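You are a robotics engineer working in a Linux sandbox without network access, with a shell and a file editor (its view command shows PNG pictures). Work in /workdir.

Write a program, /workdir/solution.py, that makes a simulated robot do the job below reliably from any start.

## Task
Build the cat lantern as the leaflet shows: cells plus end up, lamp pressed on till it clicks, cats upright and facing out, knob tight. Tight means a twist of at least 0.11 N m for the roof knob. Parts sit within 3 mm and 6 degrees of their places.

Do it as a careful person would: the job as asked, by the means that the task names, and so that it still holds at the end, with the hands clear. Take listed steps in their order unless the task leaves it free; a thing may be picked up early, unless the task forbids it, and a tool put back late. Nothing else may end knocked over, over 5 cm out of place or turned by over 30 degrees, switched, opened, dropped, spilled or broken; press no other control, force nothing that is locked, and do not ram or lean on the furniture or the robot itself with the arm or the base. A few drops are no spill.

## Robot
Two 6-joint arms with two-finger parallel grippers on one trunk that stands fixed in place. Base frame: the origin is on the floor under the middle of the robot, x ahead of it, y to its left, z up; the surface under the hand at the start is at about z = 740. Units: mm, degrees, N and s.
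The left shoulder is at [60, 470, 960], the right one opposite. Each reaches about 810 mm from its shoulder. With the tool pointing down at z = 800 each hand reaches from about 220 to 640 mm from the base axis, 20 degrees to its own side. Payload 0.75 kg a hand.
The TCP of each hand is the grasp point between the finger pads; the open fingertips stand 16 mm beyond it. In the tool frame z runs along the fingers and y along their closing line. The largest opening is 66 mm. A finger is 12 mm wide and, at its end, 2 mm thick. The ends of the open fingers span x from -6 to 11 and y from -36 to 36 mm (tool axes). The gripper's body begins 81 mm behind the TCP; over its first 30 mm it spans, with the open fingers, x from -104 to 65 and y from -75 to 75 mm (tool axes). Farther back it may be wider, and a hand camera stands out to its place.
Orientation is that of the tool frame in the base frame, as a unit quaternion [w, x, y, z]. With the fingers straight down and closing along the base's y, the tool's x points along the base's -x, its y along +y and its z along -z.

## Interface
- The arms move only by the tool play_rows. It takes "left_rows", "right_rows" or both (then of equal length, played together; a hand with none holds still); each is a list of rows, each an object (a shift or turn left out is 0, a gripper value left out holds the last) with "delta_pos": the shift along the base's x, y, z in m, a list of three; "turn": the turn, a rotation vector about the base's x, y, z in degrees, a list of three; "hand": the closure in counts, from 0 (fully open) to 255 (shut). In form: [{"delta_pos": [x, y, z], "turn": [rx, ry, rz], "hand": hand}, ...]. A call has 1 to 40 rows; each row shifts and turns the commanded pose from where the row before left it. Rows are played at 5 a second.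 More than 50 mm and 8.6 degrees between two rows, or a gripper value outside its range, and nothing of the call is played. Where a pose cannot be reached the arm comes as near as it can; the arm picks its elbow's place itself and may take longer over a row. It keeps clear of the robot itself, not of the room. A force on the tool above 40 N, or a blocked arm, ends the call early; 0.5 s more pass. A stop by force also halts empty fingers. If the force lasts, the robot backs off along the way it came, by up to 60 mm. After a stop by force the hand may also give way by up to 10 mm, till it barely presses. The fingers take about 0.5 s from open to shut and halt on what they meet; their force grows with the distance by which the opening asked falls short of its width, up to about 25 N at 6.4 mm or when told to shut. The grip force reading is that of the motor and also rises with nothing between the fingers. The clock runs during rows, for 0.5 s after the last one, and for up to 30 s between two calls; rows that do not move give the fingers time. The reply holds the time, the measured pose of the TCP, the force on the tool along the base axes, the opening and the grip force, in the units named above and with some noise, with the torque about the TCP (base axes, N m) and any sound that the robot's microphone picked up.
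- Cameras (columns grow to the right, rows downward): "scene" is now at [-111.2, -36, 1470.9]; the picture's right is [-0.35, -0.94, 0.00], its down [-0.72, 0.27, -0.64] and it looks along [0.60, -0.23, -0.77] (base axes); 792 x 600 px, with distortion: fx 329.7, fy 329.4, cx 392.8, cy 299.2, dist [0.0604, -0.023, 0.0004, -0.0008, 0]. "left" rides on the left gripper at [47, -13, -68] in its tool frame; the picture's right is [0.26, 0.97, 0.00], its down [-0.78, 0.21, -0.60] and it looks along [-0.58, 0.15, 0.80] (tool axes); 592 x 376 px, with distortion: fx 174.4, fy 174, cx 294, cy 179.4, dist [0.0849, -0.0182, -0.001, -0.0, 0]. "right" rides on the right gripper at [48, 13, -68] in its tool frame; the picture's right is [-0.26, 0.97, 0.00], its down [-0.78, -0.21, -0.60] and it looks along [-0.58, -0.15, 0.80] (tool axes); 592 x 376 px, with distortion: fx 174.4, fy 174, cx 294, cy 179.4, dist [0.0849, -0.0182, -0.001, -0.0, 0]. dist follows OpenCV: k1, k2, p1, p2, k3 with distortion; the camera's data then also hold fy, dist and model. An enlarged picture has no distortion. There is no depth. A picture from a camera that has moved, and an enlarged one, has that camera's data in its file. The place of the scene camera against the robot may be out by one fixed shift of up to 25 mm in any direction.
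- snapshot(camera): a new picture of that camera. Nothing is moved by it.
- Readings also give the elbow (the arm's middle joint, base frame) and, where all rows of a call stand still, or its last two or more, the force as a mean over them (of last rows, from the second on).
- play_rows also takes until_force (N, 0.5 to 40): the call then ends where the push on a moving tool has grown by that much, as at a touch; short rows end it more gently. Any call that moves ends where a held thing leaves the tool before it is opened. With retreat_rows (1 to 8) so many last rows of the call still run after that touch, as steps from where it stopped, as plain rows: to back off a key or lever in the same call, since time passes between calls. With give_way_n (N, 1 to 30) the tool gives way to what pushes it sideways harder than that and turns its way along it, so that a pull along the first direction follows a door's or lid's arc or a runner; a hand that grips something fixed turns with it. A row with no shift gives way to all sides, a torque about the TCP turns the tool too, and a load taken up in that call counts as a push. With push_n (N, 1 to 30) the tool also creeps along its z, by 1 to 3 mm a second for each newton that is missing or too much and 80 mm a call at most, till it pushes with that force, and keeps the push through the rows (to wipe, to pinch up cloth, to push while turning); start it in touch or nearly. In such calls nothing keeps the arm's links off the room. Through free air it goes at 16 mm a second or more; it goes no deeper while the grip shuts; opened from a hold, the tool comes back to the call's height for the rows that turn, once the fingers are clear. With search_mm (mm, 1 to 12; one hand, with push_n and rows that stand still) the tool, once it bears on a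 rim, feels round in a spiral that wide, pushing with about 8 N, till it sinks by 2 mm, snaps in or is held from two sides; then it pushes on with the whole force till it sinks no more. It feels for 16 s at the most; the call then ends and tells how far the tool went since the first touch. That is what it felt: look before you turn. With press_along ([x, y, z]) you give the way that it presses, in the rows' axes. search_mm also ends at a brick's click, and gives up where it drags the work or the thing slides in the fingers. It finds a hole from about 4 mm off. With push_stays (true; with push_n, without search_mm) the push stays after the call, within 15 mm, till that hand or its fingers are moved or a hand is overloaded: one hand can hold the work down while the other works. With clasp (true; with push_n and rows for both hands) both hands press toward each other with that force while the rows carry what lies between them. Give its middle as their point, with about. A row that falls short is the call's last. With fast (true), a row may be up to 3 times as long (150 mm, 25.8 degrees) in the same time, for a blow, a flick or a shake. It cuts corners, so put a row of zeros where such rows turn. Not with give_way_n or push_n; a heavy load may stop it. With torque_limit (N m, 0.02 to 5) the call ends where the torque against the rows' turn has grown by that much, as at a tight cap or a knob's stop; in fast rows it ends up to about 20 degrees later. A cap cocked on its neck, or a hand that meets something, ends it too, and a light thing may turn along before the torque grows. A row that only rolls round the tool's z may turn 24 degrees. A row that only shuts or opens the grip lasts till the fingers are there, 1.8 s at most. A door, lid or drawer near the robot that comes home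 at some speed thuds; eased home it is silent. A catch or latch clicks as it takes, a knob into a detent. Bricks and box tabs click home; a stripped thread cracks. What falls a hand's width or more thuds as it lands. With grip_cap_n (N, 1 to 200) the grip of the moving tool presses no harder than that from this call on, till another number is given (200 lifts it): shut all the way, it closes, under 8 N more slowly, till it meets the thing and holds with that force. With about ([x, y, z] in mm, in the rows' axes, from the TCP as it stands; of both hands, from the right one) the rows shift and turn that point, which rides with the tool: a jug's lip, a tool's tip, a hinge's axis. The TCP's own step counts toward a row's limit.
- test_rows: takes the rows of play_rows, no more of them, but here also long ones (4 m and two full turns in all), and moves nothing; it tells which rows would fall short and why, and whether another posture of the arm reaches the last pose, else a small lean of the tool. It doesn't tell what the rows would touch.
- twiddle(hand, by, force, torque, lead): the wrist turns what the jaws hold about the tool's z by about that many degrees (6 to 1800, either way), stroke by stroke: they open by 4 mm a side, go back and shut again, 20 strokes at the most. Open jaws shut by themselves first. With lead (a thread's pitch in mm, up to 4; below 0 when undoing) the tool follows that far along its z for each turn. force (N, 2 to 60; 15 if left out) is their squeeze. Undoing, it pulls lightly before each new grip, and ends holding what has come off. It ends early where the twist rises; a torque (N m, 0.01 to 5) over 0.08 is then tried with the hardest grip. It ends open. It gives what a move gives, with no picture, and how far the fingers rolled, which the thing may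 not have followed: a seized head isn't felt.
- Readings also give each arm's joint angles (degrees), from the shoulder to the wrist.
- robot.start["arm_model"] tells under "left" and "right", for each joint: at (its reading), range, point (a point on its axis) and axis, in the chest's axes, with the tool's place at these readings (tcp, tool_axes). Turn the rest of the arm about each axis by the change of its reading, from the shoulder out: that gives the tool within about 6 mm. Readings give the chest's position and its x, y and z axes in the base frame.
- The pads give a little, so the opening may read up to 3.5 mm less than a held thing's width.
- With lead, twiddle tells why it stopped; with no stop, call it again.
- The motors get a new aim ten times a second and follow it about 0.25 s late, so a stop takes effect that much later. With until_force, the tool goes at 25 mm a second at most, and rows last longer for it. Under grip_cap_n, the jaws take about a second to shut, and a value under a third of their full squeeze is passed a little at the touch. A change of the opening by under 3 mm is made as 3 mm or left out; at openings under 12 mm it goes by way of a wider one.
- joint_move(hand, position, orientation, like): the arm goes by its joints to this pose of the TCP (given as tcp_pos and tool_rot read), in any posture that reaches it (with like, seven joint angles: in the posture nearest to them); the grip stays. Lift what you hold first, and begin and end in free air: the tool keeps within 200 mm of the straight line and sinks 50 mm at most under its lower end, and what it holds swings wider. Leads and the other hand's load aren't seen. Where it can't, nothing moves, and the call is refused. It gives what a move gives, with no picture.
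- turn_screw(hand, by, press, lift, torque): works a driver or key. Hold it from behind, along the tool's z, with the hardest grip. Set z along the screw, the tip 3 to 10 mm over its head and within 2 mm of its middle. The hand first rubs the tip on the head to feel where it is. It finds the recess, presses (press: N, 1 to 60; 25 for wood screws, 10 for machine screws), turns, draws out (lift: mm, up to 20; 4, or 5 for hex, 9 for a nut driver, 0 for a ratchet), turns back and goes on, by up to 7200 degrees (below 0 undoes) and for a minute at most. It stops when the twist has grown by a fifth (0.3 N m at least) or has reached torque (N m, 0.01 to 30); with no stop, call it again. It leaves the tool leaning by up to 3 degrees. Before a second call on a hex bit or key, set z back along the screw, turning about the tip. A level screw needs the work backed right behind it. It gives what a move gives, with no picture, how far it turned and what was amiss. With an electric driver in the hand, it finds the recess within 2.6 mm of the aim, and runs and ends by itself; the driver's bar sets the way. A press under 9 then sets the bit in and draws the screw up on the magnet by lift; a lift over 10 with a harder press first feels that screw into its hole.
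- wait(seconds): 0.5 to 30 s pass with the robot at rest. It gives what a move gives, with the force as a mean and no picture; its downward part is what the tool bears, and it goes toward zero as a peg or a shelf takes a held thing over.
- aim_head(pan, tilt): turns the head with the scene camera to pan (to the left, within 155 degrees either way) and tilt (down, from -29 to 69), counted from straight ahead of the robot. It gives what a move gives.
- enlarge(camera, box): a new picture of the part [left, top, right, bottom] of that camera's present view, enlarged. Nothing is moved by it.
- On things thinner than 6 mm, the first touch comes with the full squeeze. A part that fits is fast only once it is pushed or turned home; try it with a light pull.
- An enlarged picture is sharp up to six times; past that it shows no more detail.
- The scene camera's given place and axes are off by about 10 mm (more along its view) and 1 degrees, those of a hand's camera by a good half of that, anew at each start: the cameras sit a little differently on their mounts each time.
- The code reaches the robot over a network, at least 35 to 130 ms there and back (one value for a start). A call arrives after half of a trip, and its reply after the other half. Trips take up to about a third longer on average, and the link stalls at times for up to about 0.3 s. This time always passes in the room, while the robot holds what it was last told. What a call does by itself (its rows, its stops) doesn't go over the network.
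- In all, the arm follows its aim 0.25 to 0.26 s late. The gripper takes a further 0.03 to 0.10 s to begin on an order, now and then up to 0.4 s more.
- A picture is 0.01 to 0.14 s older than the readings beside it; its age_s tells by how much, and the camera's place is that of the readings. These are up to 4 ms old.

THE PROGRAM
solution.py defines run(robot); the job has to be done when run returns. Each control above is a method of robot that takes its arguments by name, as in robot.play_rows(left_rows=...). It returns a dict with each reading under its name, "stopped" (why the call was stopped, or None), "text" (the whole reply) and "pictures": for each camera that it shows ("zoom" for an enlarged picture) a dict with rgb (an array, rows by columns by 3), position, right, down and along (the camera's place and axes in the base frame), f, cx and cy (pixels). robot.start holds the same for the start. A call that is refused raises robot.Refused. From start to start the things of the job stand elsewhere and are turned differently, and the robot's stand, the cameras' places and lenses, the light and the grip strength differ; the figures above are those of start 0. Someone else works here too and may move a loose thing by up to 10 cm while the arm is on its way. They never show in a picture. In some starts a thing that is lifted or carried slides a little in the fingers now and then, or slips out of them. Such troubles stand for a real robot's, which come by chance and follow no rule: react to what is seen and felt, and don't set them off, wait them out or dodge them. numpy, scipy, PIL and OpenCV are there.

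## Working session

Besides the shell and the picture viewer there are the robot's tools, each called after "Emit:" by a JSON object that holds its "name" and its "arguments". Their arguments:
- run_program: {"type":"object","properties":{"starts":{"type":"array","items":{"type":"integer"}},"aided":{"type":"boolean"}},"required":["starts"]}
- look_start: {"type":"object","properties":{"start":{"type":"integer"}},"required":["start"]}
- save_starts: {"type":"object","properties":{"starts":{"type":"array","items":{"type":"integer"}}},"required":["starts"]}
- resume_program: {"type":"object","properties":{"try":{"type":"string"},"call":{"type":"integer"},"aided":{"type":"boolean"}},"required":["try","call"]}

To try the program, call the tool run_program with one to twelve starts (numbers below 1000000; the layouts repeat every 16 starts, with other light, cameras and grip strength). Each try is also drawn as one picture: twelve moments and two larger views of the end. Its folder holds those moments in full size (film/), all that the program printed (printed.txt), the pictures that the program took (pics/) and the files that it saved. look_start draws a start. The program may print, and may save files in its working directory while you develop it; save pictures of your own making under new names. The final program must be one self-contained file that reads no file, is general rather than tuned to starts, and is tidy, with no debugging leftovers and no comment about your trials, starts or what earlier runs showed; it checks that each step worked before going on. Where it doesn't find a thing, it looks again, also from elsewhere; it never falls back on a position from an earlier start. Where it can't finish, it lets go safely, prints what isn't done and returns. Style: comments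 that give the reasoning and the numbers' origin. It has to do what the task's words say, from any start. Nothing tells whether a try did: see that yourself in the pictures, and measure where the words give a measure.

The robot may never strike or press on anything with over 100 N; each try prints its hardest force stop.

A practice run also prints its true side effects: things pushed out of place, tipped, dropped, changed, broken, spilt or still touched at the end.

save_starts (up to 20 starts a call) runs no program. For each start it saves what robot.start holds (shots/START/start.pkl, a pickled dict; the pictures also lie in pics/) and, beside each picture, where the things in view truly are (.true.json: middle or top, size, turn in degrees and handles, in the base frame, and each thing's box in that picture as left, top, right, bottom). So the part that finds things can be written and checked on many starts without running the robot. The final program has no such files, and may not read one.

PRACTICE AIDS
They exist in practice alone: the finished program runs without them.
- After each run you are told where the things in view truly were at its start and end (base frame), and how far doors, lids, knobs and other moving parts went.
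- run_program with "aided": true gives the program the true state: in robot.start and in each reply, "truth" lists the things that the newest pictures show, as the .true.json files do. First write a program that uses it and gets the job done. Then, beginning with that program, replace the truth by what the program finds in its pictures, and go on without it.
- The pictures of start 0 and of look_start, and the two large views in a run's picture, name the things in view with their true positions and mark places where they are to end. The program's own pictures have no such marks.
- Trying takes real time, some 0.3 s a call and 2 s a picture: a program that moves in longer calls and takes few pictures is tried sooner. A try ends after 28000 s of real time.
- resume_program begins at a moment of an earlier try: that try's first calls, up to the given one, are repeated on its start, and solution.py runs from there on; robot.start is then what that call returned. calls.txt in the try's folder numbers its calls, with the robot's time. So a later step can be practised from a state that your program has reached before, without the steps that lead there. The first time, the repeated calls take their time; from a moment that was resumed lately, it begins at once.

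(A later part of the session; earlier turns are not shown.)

```bash
cd /workdir && cat src/70_building.py
```

```text
# ---------------------------------------------------------------- building

class Lost(Trouble):
    """A part is not where it was thought to be."""

    def __init__(self, part):
        super().__init__(f'the {part.kind.name} is not where it was')
        self.part = part


def doubt_in_hand(part, shift, angle):
    """A held part's covariance.  Between the pads it can slide, and swing about their closing line."""
    J = transfer(pose(-PINCH) @ part.T)
    return J @ spread((shift, 0.6, shift), (0.8, angle, 2)) @ J.T


def guided(seat, bearers, height):
    """A seat, shifted and turned as far as its guides stand off their own seats at a height over it."""
    if not bearers:
        return seat
    meant = np.concatenate([around([*b.seat[:2, 3], seat[2, 3] + height], (3, 3, 0)) for b in bearers])
    found = np.concatenate([carry(b.T @ inv(b.seat), points) for b, points in zip(bearers, meant.reshape(-1, 8, 3))])
    a, b = ((points - points.mean(0)) @ [1, 1j, 0] for points in (meant, found))
    yaw = np.angle((b * a.conj()).sum()) / RAD
    return pose(found.mean(0) * [1, 1, 0]) @ at(yaw=yaw) @ pose(-meant.mean(0) * [1, 1, 0]) @ seat


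def nearest_turn(part, seat):
    """The seat, turned as the part's shape allows to where the part is."""
    return min(seat @ part.kind.turns, key=lambda T: norm(T[:3, 0] - part.T[:3, 0]))


def sits(part, seat):
    """Whether a part is at its seat, within the task's 3 mm and 6 degrees."""
    kind, seat = part.kind, nearest_turn(part, seat)
    miss = change_of(seat, part.T)
    heights = (carry(part.T, part.points) - carry(seat, part.points))[:, 2] - kind.proud / 2
    # A cell shows little of its ends, so its height is measured less well.
    return (norm(miss[:2]) < 2.5 and norm(miss[3:5]) < 5 and (abs(miss[5]) < 6 or kind.folds == 24)
            and np.abs(heights).max() < 3 + kind.proud / 2 + (kind is CELLS))


class Builder:
    """Takes the parts one by one to their seats, and checks each move by sight and touch."""

    def __init__(self, robot):
        self.bench = Bench(robot)
        self.undone = [kind.name for kind, seats in STEPS for _ in seats]

    def holder(self, part):
        """The arm whose fingers still hold a part.  The pads give by up to 3.5 mm, on the thin panels by 1.2."""
        return next((arm for arm in self.bench.arms
                     if part.parent is arm.tool and arm.width > max(part.width - 5, 0.8)), None)

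    def check_held(self, part):
        if self.holder(part) is None:
            raise Lost(part)

    def measure_held(self, arm, part, bearers=(), focus=None):
        self.check_held(part)
        first = part.T
        for shift, angle in ((1.3, 3), (4, 12)):
            part.T, part.cov = first, doubt_in_hand(part, shift, angle)
            if self.bench.measure(arm, part, bearers, focus) > 0.42:
                return
        part.T = first
        raise Trouble(f'the {part.kind.name} cannot be made out in the hand')

    def take(self, arm, part, grip, width, most=200):
        """With the open hand BACK mm from a part: measures it, reaches for it and shuts the fingers.

        Returns the part's pose in the tool's frame.
        """
        first, cov = part.T, part.cov
        if self.bench.measure(arm, part) < 0.42:
            part.T, part.cov = first, 9 * cov
            if self.bench.measure(arm, part) < 0.42:
                part.T = first
                raise Lost(part)
        for _ in range(2):
            miss = change_of(arm.tool.T, part.place() @ grip @ at(z=-BACK))
            if norm(miss[:2]) > 2.5 or norm(miss[3:]) > 4:
                arm.slide(part.place() @ grip @ at(z=-BACK))
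                part.cov = cov
                self.bench.measure(arm, part)
        goal = part.place() @ grip
        arm.slide(goal @ at(z=-14), 8)
        ahead = np.zeros(3)
        for slack in (1.4, 1.4, 1.7, 2, 2.5, 3):
            stopped = arm.slide(goal @ pose(ahead), 8, free=False)['stopped']
            miss = change_of(goal, arm.tool.T)
            #dbg dbg('  reached',ahead,miss,arm.force)
            if stopped or norm(miss[:3]) < slack:
                break
            # About half of a miss is chance.  The rest is made up for, but by too little to press hard.
            ahead = np.clip(ahead - miss[:3] / 2, -4, 4)
        if norm(miss[:3]) < 3:
            arm.grip(0, most)
            #dbg dbg('gripped',part.kind.name,arm.width,change_of(goal,arm.tool.T),arm.force)
            if max(width - 4, 0.8) < arm.width < width + 1.5:
                # The pads centre the part and square it to themselves.
                return inv(nudged(grip, miss * [1, 0, 1, 0, 1, 0]))
            arm.grip(opened(width))
        arm.slide(goal @ at(z=-BACK), free=False)
        raise Trouble(f'the fingers did not get hold of the {part.kind.name}')

    def come_near(self, arm, T, width):
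        """Brings an arm's open hand BACK mm from a tool pose, with the other arm out of the way."""
        self.bench.rest(self.bench.other(arm))
        arm.grip(opened(width))
        self.bench.travel(arm, arm.joints(T @ at(z=-BACK)))

    def pick(self, part, arm, grip, width):
        self.come_near(arm, part.T @ grip, width)
        part.cov = doubt_at(part, (2, 2, 0.7), (1.5, 1.5, 3))
        held = self.take(arm, part, grip, width)
        rise = headroom(part.kind, part.T, self.bench.room([part]))
        part.parent, part.T, part.width, part.astray = arm.tool, held, width, True
        arm.slide(shifted(arm.tool.T, Z * rise), 7)
        self.check_held(part)

    def let_go(self, arm, part):
        arm.grip(opened(part.width))
        part.attach(None)
        arm.slide(arm.tool.T @ at(z=-BACK), 8, free=False)

    def hand_over(self, giver, part, meeting, grip, width):
        bench, taker = self.bench, self.bench.other(giver)
        bench.rest(taker)
        bench.travel(giver, giver.joints(meeting))
        self.measure_held(giver, part)
        taker.grip(opened(width))
        bench.travel(taker, taker.joints(part.place() @ grip @ at(z=-BACK)))
        part.cov = doubt_at(part, 1.5, 0.7)
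        held = self.take(taker, part, grip, width)
        giver.grip(opened(part.width))
        part.parent, part.T, part.width = taker.tool, held, width
        giver.slide(giver.tool.T @ at(z=-BACK - 20), 10)
        self.measure_held(taker, part)
        bench.rest(giver)

    def set_down(self, arm, part, spot):
        """Stands a held part on the board, pressing lightly so that it surely bears there."""
        self.bench.travel(arm, arm.joints(shifted(spot, Z * 25) @ inv(part.T)))
        self.measure_held(arm, part)
        arm.slide(shifted(spot, Z * 5) @ inv(part.T), 6)
        arm.slide(shifted(spot, -Z) @ inv(part.T), 2, free=False, push=1)
        #dbg dbg('SET DOWN',part.kind.name,change_of(spot,part.place()),arm.force)
        self.let_go(arm, part)
        part.T = at(*part.T[:2, 3], 0, bearing(part.T[:3, 0]))

    def guides(self, kind, seat):
        """The seated parts that guide a part to this seat."""
        found = [p for p in self.bench.parts if p.kind is kind.bearer and norm((p.seat - seat)[:2, 3]) < kind.shape.radius]
        for part in found:
            part.cov = spread(0.3, (0.8, 0.8, 1)) if part.kind is POSTS else spread((1, 1, 0.5), (0.5, 0.5, 1))
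        return found

    def lower(self, arm, part, seat, drop):
        """Brings a held part over its seat and lets it down, feeling and looking whether it goes in."""
        bench, kind, ahead = self.bench, part.kind, np.zeros(3)

        def aim(height):
            return shifted(guided(seat, self.guides(kind, seat), height), Z * height)

        def sink(height, pace, push=0):
            """Goes toward a height over the seat; returns the height that the part has reached."""
            free = min(height, part.place()[2, 3] - seat[2, 3]) > kind.entry + 2
            arm.slide(shifted(aim(height), ahead * (height < kind.entry + 2)) @ inv(part.T), pace, free, push)
            self.check_held(part)
            #dbg dbg('  down',height,push,(part.place()-aim(height))[:3,3],arm.force)
            return (part.place() - seat)[2, 3]

        def in_line(slack):
            """Looks at the part's lower end, and tells whether it is within slack mm of its way down."""
            lowest = carry(part.place(), part.points[part.points[:, 2] < 8])
            self.measure_held(arm, part, self.guides(kind, seat), np.r_[lowest, around(carry(seat, Z * kind.entry), 16)])
            miss = change_of(aim((part.place() - seat)[2, 3]), part.place())
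            #dbg dbg('  line',miss,(part.place()-seat)[2,3])
            return norm(miss[:2]) < slack and norm(miss[3:]) < 4

        def goes_in():
            """Each move strays by half a millimetre, so a few light pushes also feel round for the way in."""
            if sink(kind.caught + 0.5, 2) < kind.caught:
                return True
            ahead[:2] = np.clip(ahead[:2] + (aim(kind.caught) - part.place())[:2, 3] / 2, -2, 2)
            return any(sink(kind.caught + 1.5 - push, 2, push) < kind.caught for push in (2, 3, 4))

        rise = max(headroom(kind, seat, bench.room()), kind.entry + 8) + 6
        bench.travel(arm, arm.joints(aim(rise) @ inv(part.T)))
        self.measure_held(arm, part, self.guides(kind, seat))
        touches = 0
        for _ in range(7):
            # The thread takes the knob at a touch, and it would then lift the roof; so it is only shifted.
            hooked = touches * (kind is KNOBS)
            sink(kind.caught if hooked else kind.entry + 5, 6)
            if hooked or in_line(2.5):
                if goes_in() and in_line(1.8 + hooked / 3):
                    break
                #dbg dbg('BLOCKED',kind.name)
                touches += 1
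                bench.follow_board()
        else:
            sink(rise, 6)
            raise Trouble(f'the {kind.name} does not go into its seat')
        bottom = kind.proud + drop
        for height in np.linspace(kind.caught, bottom, int((kind.caught - bottom) / 18) + 2)[1:]:
            if sink(height, 4) > height + 6:
                return
        for push in () if drop else (2, 5):
            if sink(bottom - 1, 2, push) < bottom + 1:
                return

    def check_seated(self, arm, part, seat, height):
        """Measures a part that was let go: first as if it sat right, this high over its seat, then as if it did not."""
        self.bench.follow_board()
        for shift, rise, angle in ((0.6, 1, 1), (2, 8, 5)):
            part.T = shifted(guided(seat, self.guides(part.kind, seat), 0), Z * (height + rise - 1))
            part.cov = spread((shift, shift, rise), angle)
            if self.bench.measure(arm, part) > 0.42:
                break
        else:
            part.T = seat
            raise Lost(part)
        #dbg dbg('SEATED',part.kind.name,change_of(seat,part.T))
        if not sits(part, seat):
            raise Trouble(f'the {part.kind.name} does not sit right')

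    def bring(self, part, ways):
        """Takes a held part to its seat, or to a spot on the way; by the other hand where that is better."""
        bench, kind = self.bench, part.kind
        for more in (1, 0, 0, 0):
            self.check_held(part)
            arm, grip = self.holder(part), inv(part.T)
            direct, (_, k, d) = best_of(place_efforts(arm, bench.room(), kind, ways.seat, grip[None], part.width))
            relayed, stop = best_of(ways.relay(arm, grip[None], part.width))
            passing = ways.meeting(arm, grip, part.width, more) if min(direct, relayed) > PASSING else (np.inf,)
            #dbg dbg('bring',arm.side,direct,kind.drops[d],relayed,passing[0])
            if passing[0] < min(direct, relayed):
                self.hand_over(arm, part, *passing[1:])
            elif relayed < direct:
                return self.set_down(arm, part, ways.spots[stop[0]] @ kind.turns[stop[2]])
            elif np.isfinite(direct):
                seat = ways.seat @ kind.turns[k]
                self.lower(arm, part, seat, kind.drops[d])
                if kind is KNOBS:
                    # It hangs loosely on the stud's end till the thread has taken it.
                    self.turn_knob(arm, part, seat, -1)
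                self.let_go(arm, part)
                return self.check_seated(arm, part, seat, kind.proud)
            else:
                break
        raise Trouble(f'no hand can bring the {kind.name} to its place')

    def clicked(self):
        return any(word in sound for arm in self.bench.arms for sound in arm.sounds for word in ('snap', 'click'))

    def snap_lamp(self, lamp, seat):
        """Presses ever harder on the lamp's disc, with a fingertip on each side of its boss, till it clicks."""
        bench = self.bench
        # The disc is 8.9 mm thick, and the tips stand 16 mm beyond the TCP.
        turns = np.array([pointing(azimuth, tilt, roll - azimuth) for tilt in (0, 2, 4, 7, 11)
                          for azimuth in range(0, 360, 30 if tilt else 360) for roll in range(0, 360, 15)])
        poses = pose(carry(lamp.T, Z * 8.9) - turns @ [PINCH[0], 0, 16], turns)
        costs = np.array([effort(arm, bench.room([lamp]), poses, 16, [(0, 0, True), (0, BACK, True)]) for arm in bench.arms])
        cost, (a, k) = best_of(costs + angle_between(turns[..., 2], -Z) / 2)
        if np.isinf(cost):
            raise Trouble('no hand reaches the lamp from above')
        arm, before = bench.arms[a], lamp.T
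        #dbg dbg('UPON',arm.side,cost,angle_between(poses[k,:3,2],-Z))
        self.come_near(arm, poses[k], 16)
        lamp.cov = spread((0.7, 0.7, 1.5), 1)
        bench.measure(arm, lamp)
        touch = shifted(poses[k], (lamp.T - before)[:3, 3])
        arm.slide(touch @ at(z=-14), 8)
        arm.slide(touch, 4, free=False)
        # Push fits take up to 45 N.
        for force in range(16, 49, 4):
            stopped = arm.follow([arm.joints(touch @ at(z=1))] * 4, False, force)['stopped']
            #dbg dbg('  press',force,change_of(touch,arm.tool.T)[:3],arm.force,arm.sounds)
            if stopped or self.clicked():
                break
        arm.slide(touch @ at(z=-BACK), 8, free=False)
        self.check_seated(arm, lamp, seat, 0)
        if not self.clicked() and (force < 36 or (lamp.T - seat)[2, 3] > LAMPS.proud / 3):
            raise Trouble('the lamp does not click home')

    def turn_knob(self, arm, knob, seat, way):
        """Turns the held knob by one stroke; returns whether it is tight."""
        path = stroke(arm, knob.place()[:3, 3], arm.tool.T, way)
        # The twist rises only where the knob meets the roof; a light push keeps it on its thread.
        stopped = len(path) and arm.follow(path, False, 2, torque_limit=0.1 if way < 0 else 0.5)['stopped']
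        #dbg dbg('STROKE',arm.side,len(path)*8,knob.place()[:3,3],arm.twist,arm.force,stopped)
        if way > 0 or not (stopped or (knob.place() - seat)[2, 3] < 1.2):
            return False
        arm.grip(0)
        # The twist grows by up to 0.1 N m a degree.  The wrist's friction adds up to 0.1 N m to its
        # reading, so 0.27 is safely over the 0.11 that is asked.
        for _ in range(15):
            arm.send([pose(arm.sent[:3, 3], about(2, -1) @ arm.sent[:3, :3])])
            #dbg dbg('  twist',arm.twist)
            if arm.twist > 0.27:
                return True
        return False

    def tighten_knob(self, knob, seat):
        """Screws the knob down, stroke by stroke: some six turns."""
        bench, way, knob.width = self.bench, -1, KNOBS.widths[0]
        for _ in range(40):
            knob.T, knob.cov = at(*knob.T[:3, 3]), spread((0.7, 0.7, 1), 0.5)
            arm, grip = best_stroke(bench, knob, way)
            self.come_near(arm, knob.T @ grip, knob.width)
            # At 12 N the pads slip on the knob at about 0.2 N m, which spares the thread.
            knob.T, knob.parent = self.take(arm, knob, grip, knob.width, 12 if way < 0 else 200), arm.tool
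            tight = self.turn_knob(arm, knob, seat, way)
            self.let_go(arm, knob)
            if tight:
                self.check_seated(arm, knob, seat, (knob.T - seat)[2, 3])
                if (knob.T - seat)[2, 3] < 2.5:
                    return
            # If it is tight but high, it has gone on askew and is backed off by a stroke.
            way = 1 if tight else -1
        raise Trouble('the knob does not get tight')

    def recover(self, trouble):
        """Readies another try, in other postures.  Returns a part that has slipped or been moved, if any."""
        #dbg dbg('TROUBLE',trouble)
        bench = self.bench
        for arm in bench.arms:
            if arm.goal is not None and norm(arm.goal - bench.rest_joints(arm)) > 0:
                arm.shunned.append(arm.goal)
        for part in bench.parts:
            if not self.holder(part) and (part.parent or isinstance(trouble, Lost) and part is trouble.part):
                part.attach(None)
                bench.parts.remove(part)
                return part
        return None

    def advance(self, ordered):
        """Takes a part a stage nearer to the first of these seats; returns whether it is there and fast."""
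        bench, kind, seat = self.bench, ordered[0].kind, ordered[0].seat
        astray = [p for p in bench.parts if p.kind is kind and p.astray]
        for part in astray:
            if part.parent is None and sits(part, seat):
                if kind is LAMPS and not self.clicked():
                    self.snap_lamp(part, seat)
                if kind is KNOBS:
                    self.tighten_knob(part, seat)
                part.seat, part.astray = nearest_turn(part, seat), False
                return True
        ways = Ways(bench, kind, seat, bench.room(astray), parking(bench, kind) if kind.stands else [])
        part = next((p for p in astray if p.parent), None)
        if part is None:
            part, *how = choose(bench, [ways] + ordered[1:])
            #dbg dbg('CHOSE',kind.name,part.middle(),how[0].side,'tilt',angle_between(how[1][:3,2],-Z),carry(how[1],PINCH))
            self.pick(part, *how)
        self.bring(part, ways)
        return False

    def fill(self, ordered):
        """Puts a part in the first of these seats.  What has slipped or been moved is sought anew."""
        kind, lost, reason = ordered[0].kind, None, None
        #dbg mark(self.bench)
        for _ in range(12):
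            try:
                if lost:
                    fallen_in = Part(kind, shifted(ordered[0].seat, Z * kind.proud))
                    self.bench.search([kind], [lost, fallen_in])[0].astray, lost = True, None
                if self.advance(ordered):
                    return
            except Trouble as trouble:
                lost, reason = self.recover(trouble) or lost, trouble
        raise reason or Trouble(f'a {kind.name} does not get to its seat')

    def survey(self):
        bench = self.bench
        bench.find_board()
        for arm in bench.arms:
            bench.calibrate(arm)
            bench.rest(arm)
        bench.search([CELLS, CELLS, CELLS, LAMPS, DIFFUSERS, ROOFS, KNOBS])

    def build(self):
        bench = self.bench
        self.survey()
        for kind, seats in STEPS:
            #dbg seats=[s for s in seats if kind not in SKIP and not any(p.seat is not None and p.kind is kind and norm((p.seat-s)[:3,3])<1 for p in bench.parts)]
            #dbg if not seats: continue
            ordered = in_order(bench, kind, seats)
            while ordered:
                self.fill(ordered)
                ordered.pop(0)
                self.undone.remove(kind.name)
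                for arm in bench.arms:
                    arm.shunned.clear()

    def withdraw(self):
        """Sets down what is still held, on a free spot if that can be reached, and clears the hands."""
        bench = self.bench
        for arm in bench.arms:
            for part in [p for p in bench.parts if self.holder(p) is arm]:
                spots = np.array([spot @ at(yaw=yaw) for spot in parking(bench, part.kind) for yaw in range(0, 360, 15)]).reshape(-1, 4, 4)
                cost, k = best_of(effort(arm, bench.room(), spots @ inv(part.T), part.width, letting_down(25, 0)))
                with suppress(Trouble):
                    if np.isfinite(cost):
                        self.set_down(arm, part, spots[k])
                if part.parent:
                    self.let_go(arm, part)
        for arm in bench.arms:
            with suppress(Trouble):
                bench.rest(arm)


def run(robot):
    builder = Builder(robot)
    try:
        builder.build()
        print('The lantern is built.')
    except (Trouble, robot.Refused) as trouble:
        #dbg dbg('GAVE UP',trouble)
        print(f'Stopped: {trouble}.  Not done:', ', '.join(builder.undone))
    builder.withdraw()
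```

```bash
cd /workdir; cat lg.sh; ls runs | tail -20; ls dev shots | head -100
```

```text
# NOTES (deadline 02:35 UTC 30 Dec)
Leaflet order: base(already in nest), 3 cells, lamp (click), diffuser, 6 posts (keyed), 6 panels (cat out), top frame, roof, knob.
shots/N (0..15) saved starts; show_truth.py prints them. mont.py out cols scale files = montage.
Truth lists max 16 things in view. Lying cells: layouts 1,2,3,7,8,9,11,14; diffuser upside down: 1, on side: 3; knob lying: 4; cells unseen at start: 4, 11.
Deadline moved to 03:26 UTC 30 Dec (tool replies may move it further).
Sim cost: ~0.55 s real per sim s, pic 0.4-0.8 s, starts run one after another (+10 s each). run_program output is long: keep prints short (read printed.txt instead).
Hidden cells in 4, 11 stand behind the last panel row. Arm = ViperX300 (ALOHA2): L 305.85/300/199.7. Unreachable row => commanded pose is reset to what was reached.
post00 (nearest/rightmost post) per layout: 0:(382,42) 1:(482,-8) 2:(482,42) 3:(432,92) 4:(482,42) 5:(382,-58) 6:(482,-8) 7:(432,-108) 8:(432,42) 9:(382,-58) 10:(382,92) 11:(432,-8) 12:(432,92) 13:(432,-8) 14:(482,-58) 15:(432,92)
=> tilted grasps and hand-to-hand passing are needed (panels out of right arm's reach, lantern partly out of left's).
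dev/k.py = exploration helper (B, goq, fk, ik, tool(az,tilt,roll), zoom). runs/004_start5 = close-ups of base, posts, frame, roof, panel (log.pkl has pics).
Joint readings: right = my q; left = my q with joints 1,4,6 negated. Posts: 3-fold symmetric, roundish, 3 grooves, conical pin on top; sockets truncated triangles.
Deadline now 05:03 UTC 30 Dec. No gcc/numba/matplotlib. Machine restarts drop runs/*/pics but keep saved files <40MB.
Plan: src/*.py concatenated by build.py into solution.py. World frame = lantern base centre on board top. Model-based edge fitting (meshes), online arm calibration.
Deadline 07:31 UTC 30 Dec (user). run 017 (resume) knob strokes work
run 018 (32..46 subset): 32,39,40,42 BUILT; 36 knob blocked; 7 of 12 'simulator could not run' (died in search step; memory?). 5 parallel = 87 min. used starts 32-37,39,40,42,43,45,46
Knob/roof shapes refitted (dev/collect.py RUN CALL -> keep/m_RUN.pkl; dev/k2.py bundle); thread captures knob from ~2 mm off and drags the roof. Memory cut (int16 views/rooms). Feedback 'ahead' in take/lower. Harness aborts at 8400 s real.
run 019 (49-54,57,59-63; 12 parallel = 90 min, memory ok): 10 built; 51 post lost, 52 third cell (behind panels) not found; 49 one force stop 40 N. used starts also 49-54,57,59-63
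#!/bin/bash
# lg.sh RUN [from to] : compact log
grep -v -E "  tool |travel|reached|  cal |surprise|  board " runs/$1*/out.txt | awk -v a=${2:-0} -v b=${3:-99999} '{n=substr($2,2)+0; if(n>=a&&n<=b)print}' | sed -E 's/ +/ /g; s/\[ /[/g' | cut -c1-170
018_start36
018_start37
018_start39
018_start40
018_start42
018_start43
018_start45
018_start46
019_start49
019_start50
019_start51
019_start52
019_start53
019_start54
019_start57
019_start59
019_start60
019_start61
019_start62
019_start63
dev:
a1.py
a2.py
a3.py
a4.py
a5.py
a6.py
all.py
arms.pkl
b1.py
b2.py
b3.py
b4.py
b5.py
b6.py
b7.py
b8.py
bund.py
bundle.py
c1.py
cal.pkl
cams.pkl
collect.py
cols.pkl
d1.py
d1a.txt
d1b.txt
d2.py
d3.py
d4.py
e0.py
e1.py
e2.py
harness.py
j1.pkl
j1.py
j2.py
j3.py
j4.py
j5.py
j6.py
k.py
k1.py
k2.py
k3.py
k4.py
kin0.py
lab0.pkl
lab1.pkl
lab10.pkl
lab11.pkl
lab12.pkl
lab13.pkl
lab14.pkl
lab15.pkl
lab2.pkl
lab3.pkl
lab4.pkl
lab5.pkl
lab6.pkl
lab7.pkl
lab8.pkl
lab9.pkl
ld.py
m1.py
m2.py
m3.py
meas.py
p1.pkl
p2.py
p2a.txt
p2b.txt
p3.py
p4.py
p5.py
pa.txt
pb.txt
pm.py
replay.py
s1.py
slides.py
state.py
sv.py
x0.py
x1.py
x2.py
x3.py
x4.py
x5.py

shots:
0
1
10
11
12
13
14
15
2
```

```bash
cd /workdir && cat dev/harness.py dev/state.py; cat dev/p3.py
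```

```text
# ---- dev harness (not part of the final program)
import resource, pickle, time, builtins, traceback, sys
np.set_printoptions(precision=2,suppress=True,linewidth=200)
_T0=time.time(); _LIMIT=8400
ALL=[]; _OUT=[]; _LOG=[]; _STATE={'t':0,'n':0,'pic':0}
def dbg(*a):
    _OUT.append('%6.1f #%d '%(_STATE['t'],_STATE['n'])+' '.join(('%.2f'%x if isinstance(x,(float,np.floating)) else str(x)) for x in a))
    with open('out.txt','a') as f: f.write(_OUT[-1]+'\n')
def overlay(v,things,others=(),title=''):
    im=v.smooth.copy()
    if things:
        o=Outline(v,list(things),list(others),most=1500); ok=o.agreement()
        for q,a in zip(o.pixels,ok): cv2.circle(im,tuple(np.round(q*8).astype(int)),5,(0,255,0) if a else (255,0,255),-1,cv2.LINE_AA,3)
    cv2.putText(im,title,(3,14),0,.5,(0,255,255),1)
    return im
def keep(v,things,others=(),title=''):
    _STATE['pic']+=1
    cv2.imwrite('o%04d_%d.jpg'%(_STATE['n'],_STATE['pic']),overlay(v,things,others,'#%d %s'%(_STATE['n'],title))[...,::-1],[1,88])
class Spy:
    def __init__(s,r):
        s._r=r; s.start=r.start; s.Refused=r.Refused; s.state=None
        if r.start.get('t',0)>0:
            s.state=STATES[min(STATES,key=lambda t:abs(t-r.start['t']))]; s.start=fat(s.state['start'])
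        _LOG.append(('start',{},s.start))
    def __getattr__(s,n):
        f=getattr(s._r,n)
        def g(**k):
            if time.time()-_T0>_LIMIT: raise TimeoutError('dev limit')
            r=f(**k); _STATE['n']+=1; _STATE['t']=r.get('t',_STATE['t'])
            c={a:b for a,b in r.items() if a!='pictures'}
            c['pictures']={a:{x:y for x,y in p.items() if x!='rgb'} for a,p in r.get('pictures',{}).items()}
            _LOG.append((n,k,c))
            extra=[x for x in r['text'].split('\n') if x.split(':')[0] not in r and 'joints allow' not in x and x.strip()]
            if n not in('enlarge','snapshot') and(r.get('stopped') or extra): dbg('   reply',n,r.get('stopped'),extra)
            return r
        return g
_SAVED={}
def mark(b): dbg('  mem',resource.getrusage(0).ru_maxrss//1024); _SAVED[_STATE['n']]=dump_state(b); pickle.dump(_SAVED,open('states.pkl','wb'))
_survey=Builder.survey
def survey(self):
    if self.bench.robot.state: load_state(self.bench,self.bench.robot.state)
    else: _survey(self)
Builder.survey=survey
_run=run
def run(robot):
    t=time.time(); c=time.process_time()
    try: _run(Spy(robot))
    except Exception: dbg(traceback.format_exc())
    finally:
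        pickle.dump(_LOG,open('log.pkl','wb'))
        dbg('END real %.0f cpu %.0f'%(time.time()-t,time.process_time()-c))
        builtins.print(_OUT[-1][:100]+"".join(x[-300:] for x in _OUT if "Traceback" in x))

# ---- dev: state snapshots for resume_program
import pickle, base64, zlib
def slim(start):
    s={a:b for a,b in start.items() if a!='pictures'}
    s['pictures']={a:dict({x:y for x,y in p.items() if x!='rgb'},shape=np.shape(p['rgb'])) for a,p in start['pictures'].items()}
    return s
def dump_state(b):
    return pickle.loads(pickle.dumps(dict(start=slim(b.robot.start),eye=b.eye.T,deck=b.deck.T,leaflet=(b.leaflet.T,b.leaflet.shape is LEAFLET),
        arms=[{k:v for k,v in a.__dict__.items() if isinstance(v,(np.ndarray,float,int)) or k=='sightings'} for a in b.arms],
        parts=[(p.kind.name,{k:v for k,v in p.__dict__.items() if k not in('kind','shape','points','parent')},[a.tool for a in b.arms].index(p.parent) if p.parent else None) for p in b.parts])))
def load_state(b,s):
    b.eye.T,b.deck.T,b.surveyed=s['eye'],s['deck'],True
    b.leaflet=Frame(s['leaflet'][0],shape=LEAFLET if s['leaflet'][1] else WEDGE)
    for a,d in zip(b.arms,s['arms']): a.__dict__.update(d); a.update()
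    K={k.name:k for k,_ in STEPS}; b.parts=[]
    for name,d,held in s['parts']:
        p=Part(K[name],d['T']); p.__dict__.update(d); p.parent=None if held is None else b.arms[held].tool; b.parts.append(p)
def fat(start):
    for p in start['pictures'].values(): p['rgb']=np.zeros(p['shape'],np.uint8)
    return start
# kinematic dry run of the whole Builder on the 16 layouts (perfect arm, perfect sight)
exec(open('all.py').read()); exec(open('p2.py').read().split('def sim')[0].replace('from all import *',''))
OUT=[]; V=os.environ.get('V')
def dbg(*a):
    s=' '.join(('%.1f'%x if isinstance(x,(float,np.floating)) else str(x)) for x in a)
    if V: print(s)
    if a[0] in('TROUBLE','GAVE UP') or 'NARROW' in s: OUT.append(CUR[0]+': '+s[:14]+s[-40:].split(']')[-1])
    if a[0]=='CHOSE': CUR[0]=a[1]
CUR=['']; ROWS=[0]
def mark(b): pass
def follow(s,path,free=True,push=0,**k):
    s.q=np.array(path[-1]); ROWS[0]+=len(path)+5.5; s.update(); s.force=0; s.sent=chain(s.q)[0]
    if room_in_joints(s.q)<-5: OUT.append('JOINT %s %s'%(CUR[0],s.q))
    if push>23: s.sounds.append('snap')
    return {'stopped':None}
def grip(s,width,most=200):
    s.width=width if width else s.last; s.update(); ROWS[0]+=6
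def send(s,poses,**k): s.twist=1
Arm.follow,Arm.grip,Arm.send=follow,grip,send
_take=Builder.take
def take(s,arm,part,g,w,most=200): arm.last=w; return _take(s,arm,part,g,w,most)
Builder.take=take
_ho=Builder.hand_over
def ho(s,*a): N['pass']+=1; return _ho(s,*a)
Builder.hand_over=ho
_cs=Builder.check_seated
Bench.measure=lambda *a,**k:1; Bench.follow_board=lambda s:None; Builder.survey=lambda s:None
SKIP=[K[k] for k in os.environ.get('SKIP','').split(',') if k]
for n in map(int,sys.argv[1:]):
    t=time.time(); OUT.clear(); N={'pass':0}; ROWS[0]=0
    B=Builder(Fake(n)); B.bench=bench(n)
    for a in B.bench.arms: a.force=0
    try: B.build(); B.withdraw()
    except Trouble as e: OUT.append('GAVE UP %s'%e)
    print(n,'%.0fs'%(time.time()-t),N,'sim %.0f'%(ROWS[0]/5),OUT,flush=True)
```

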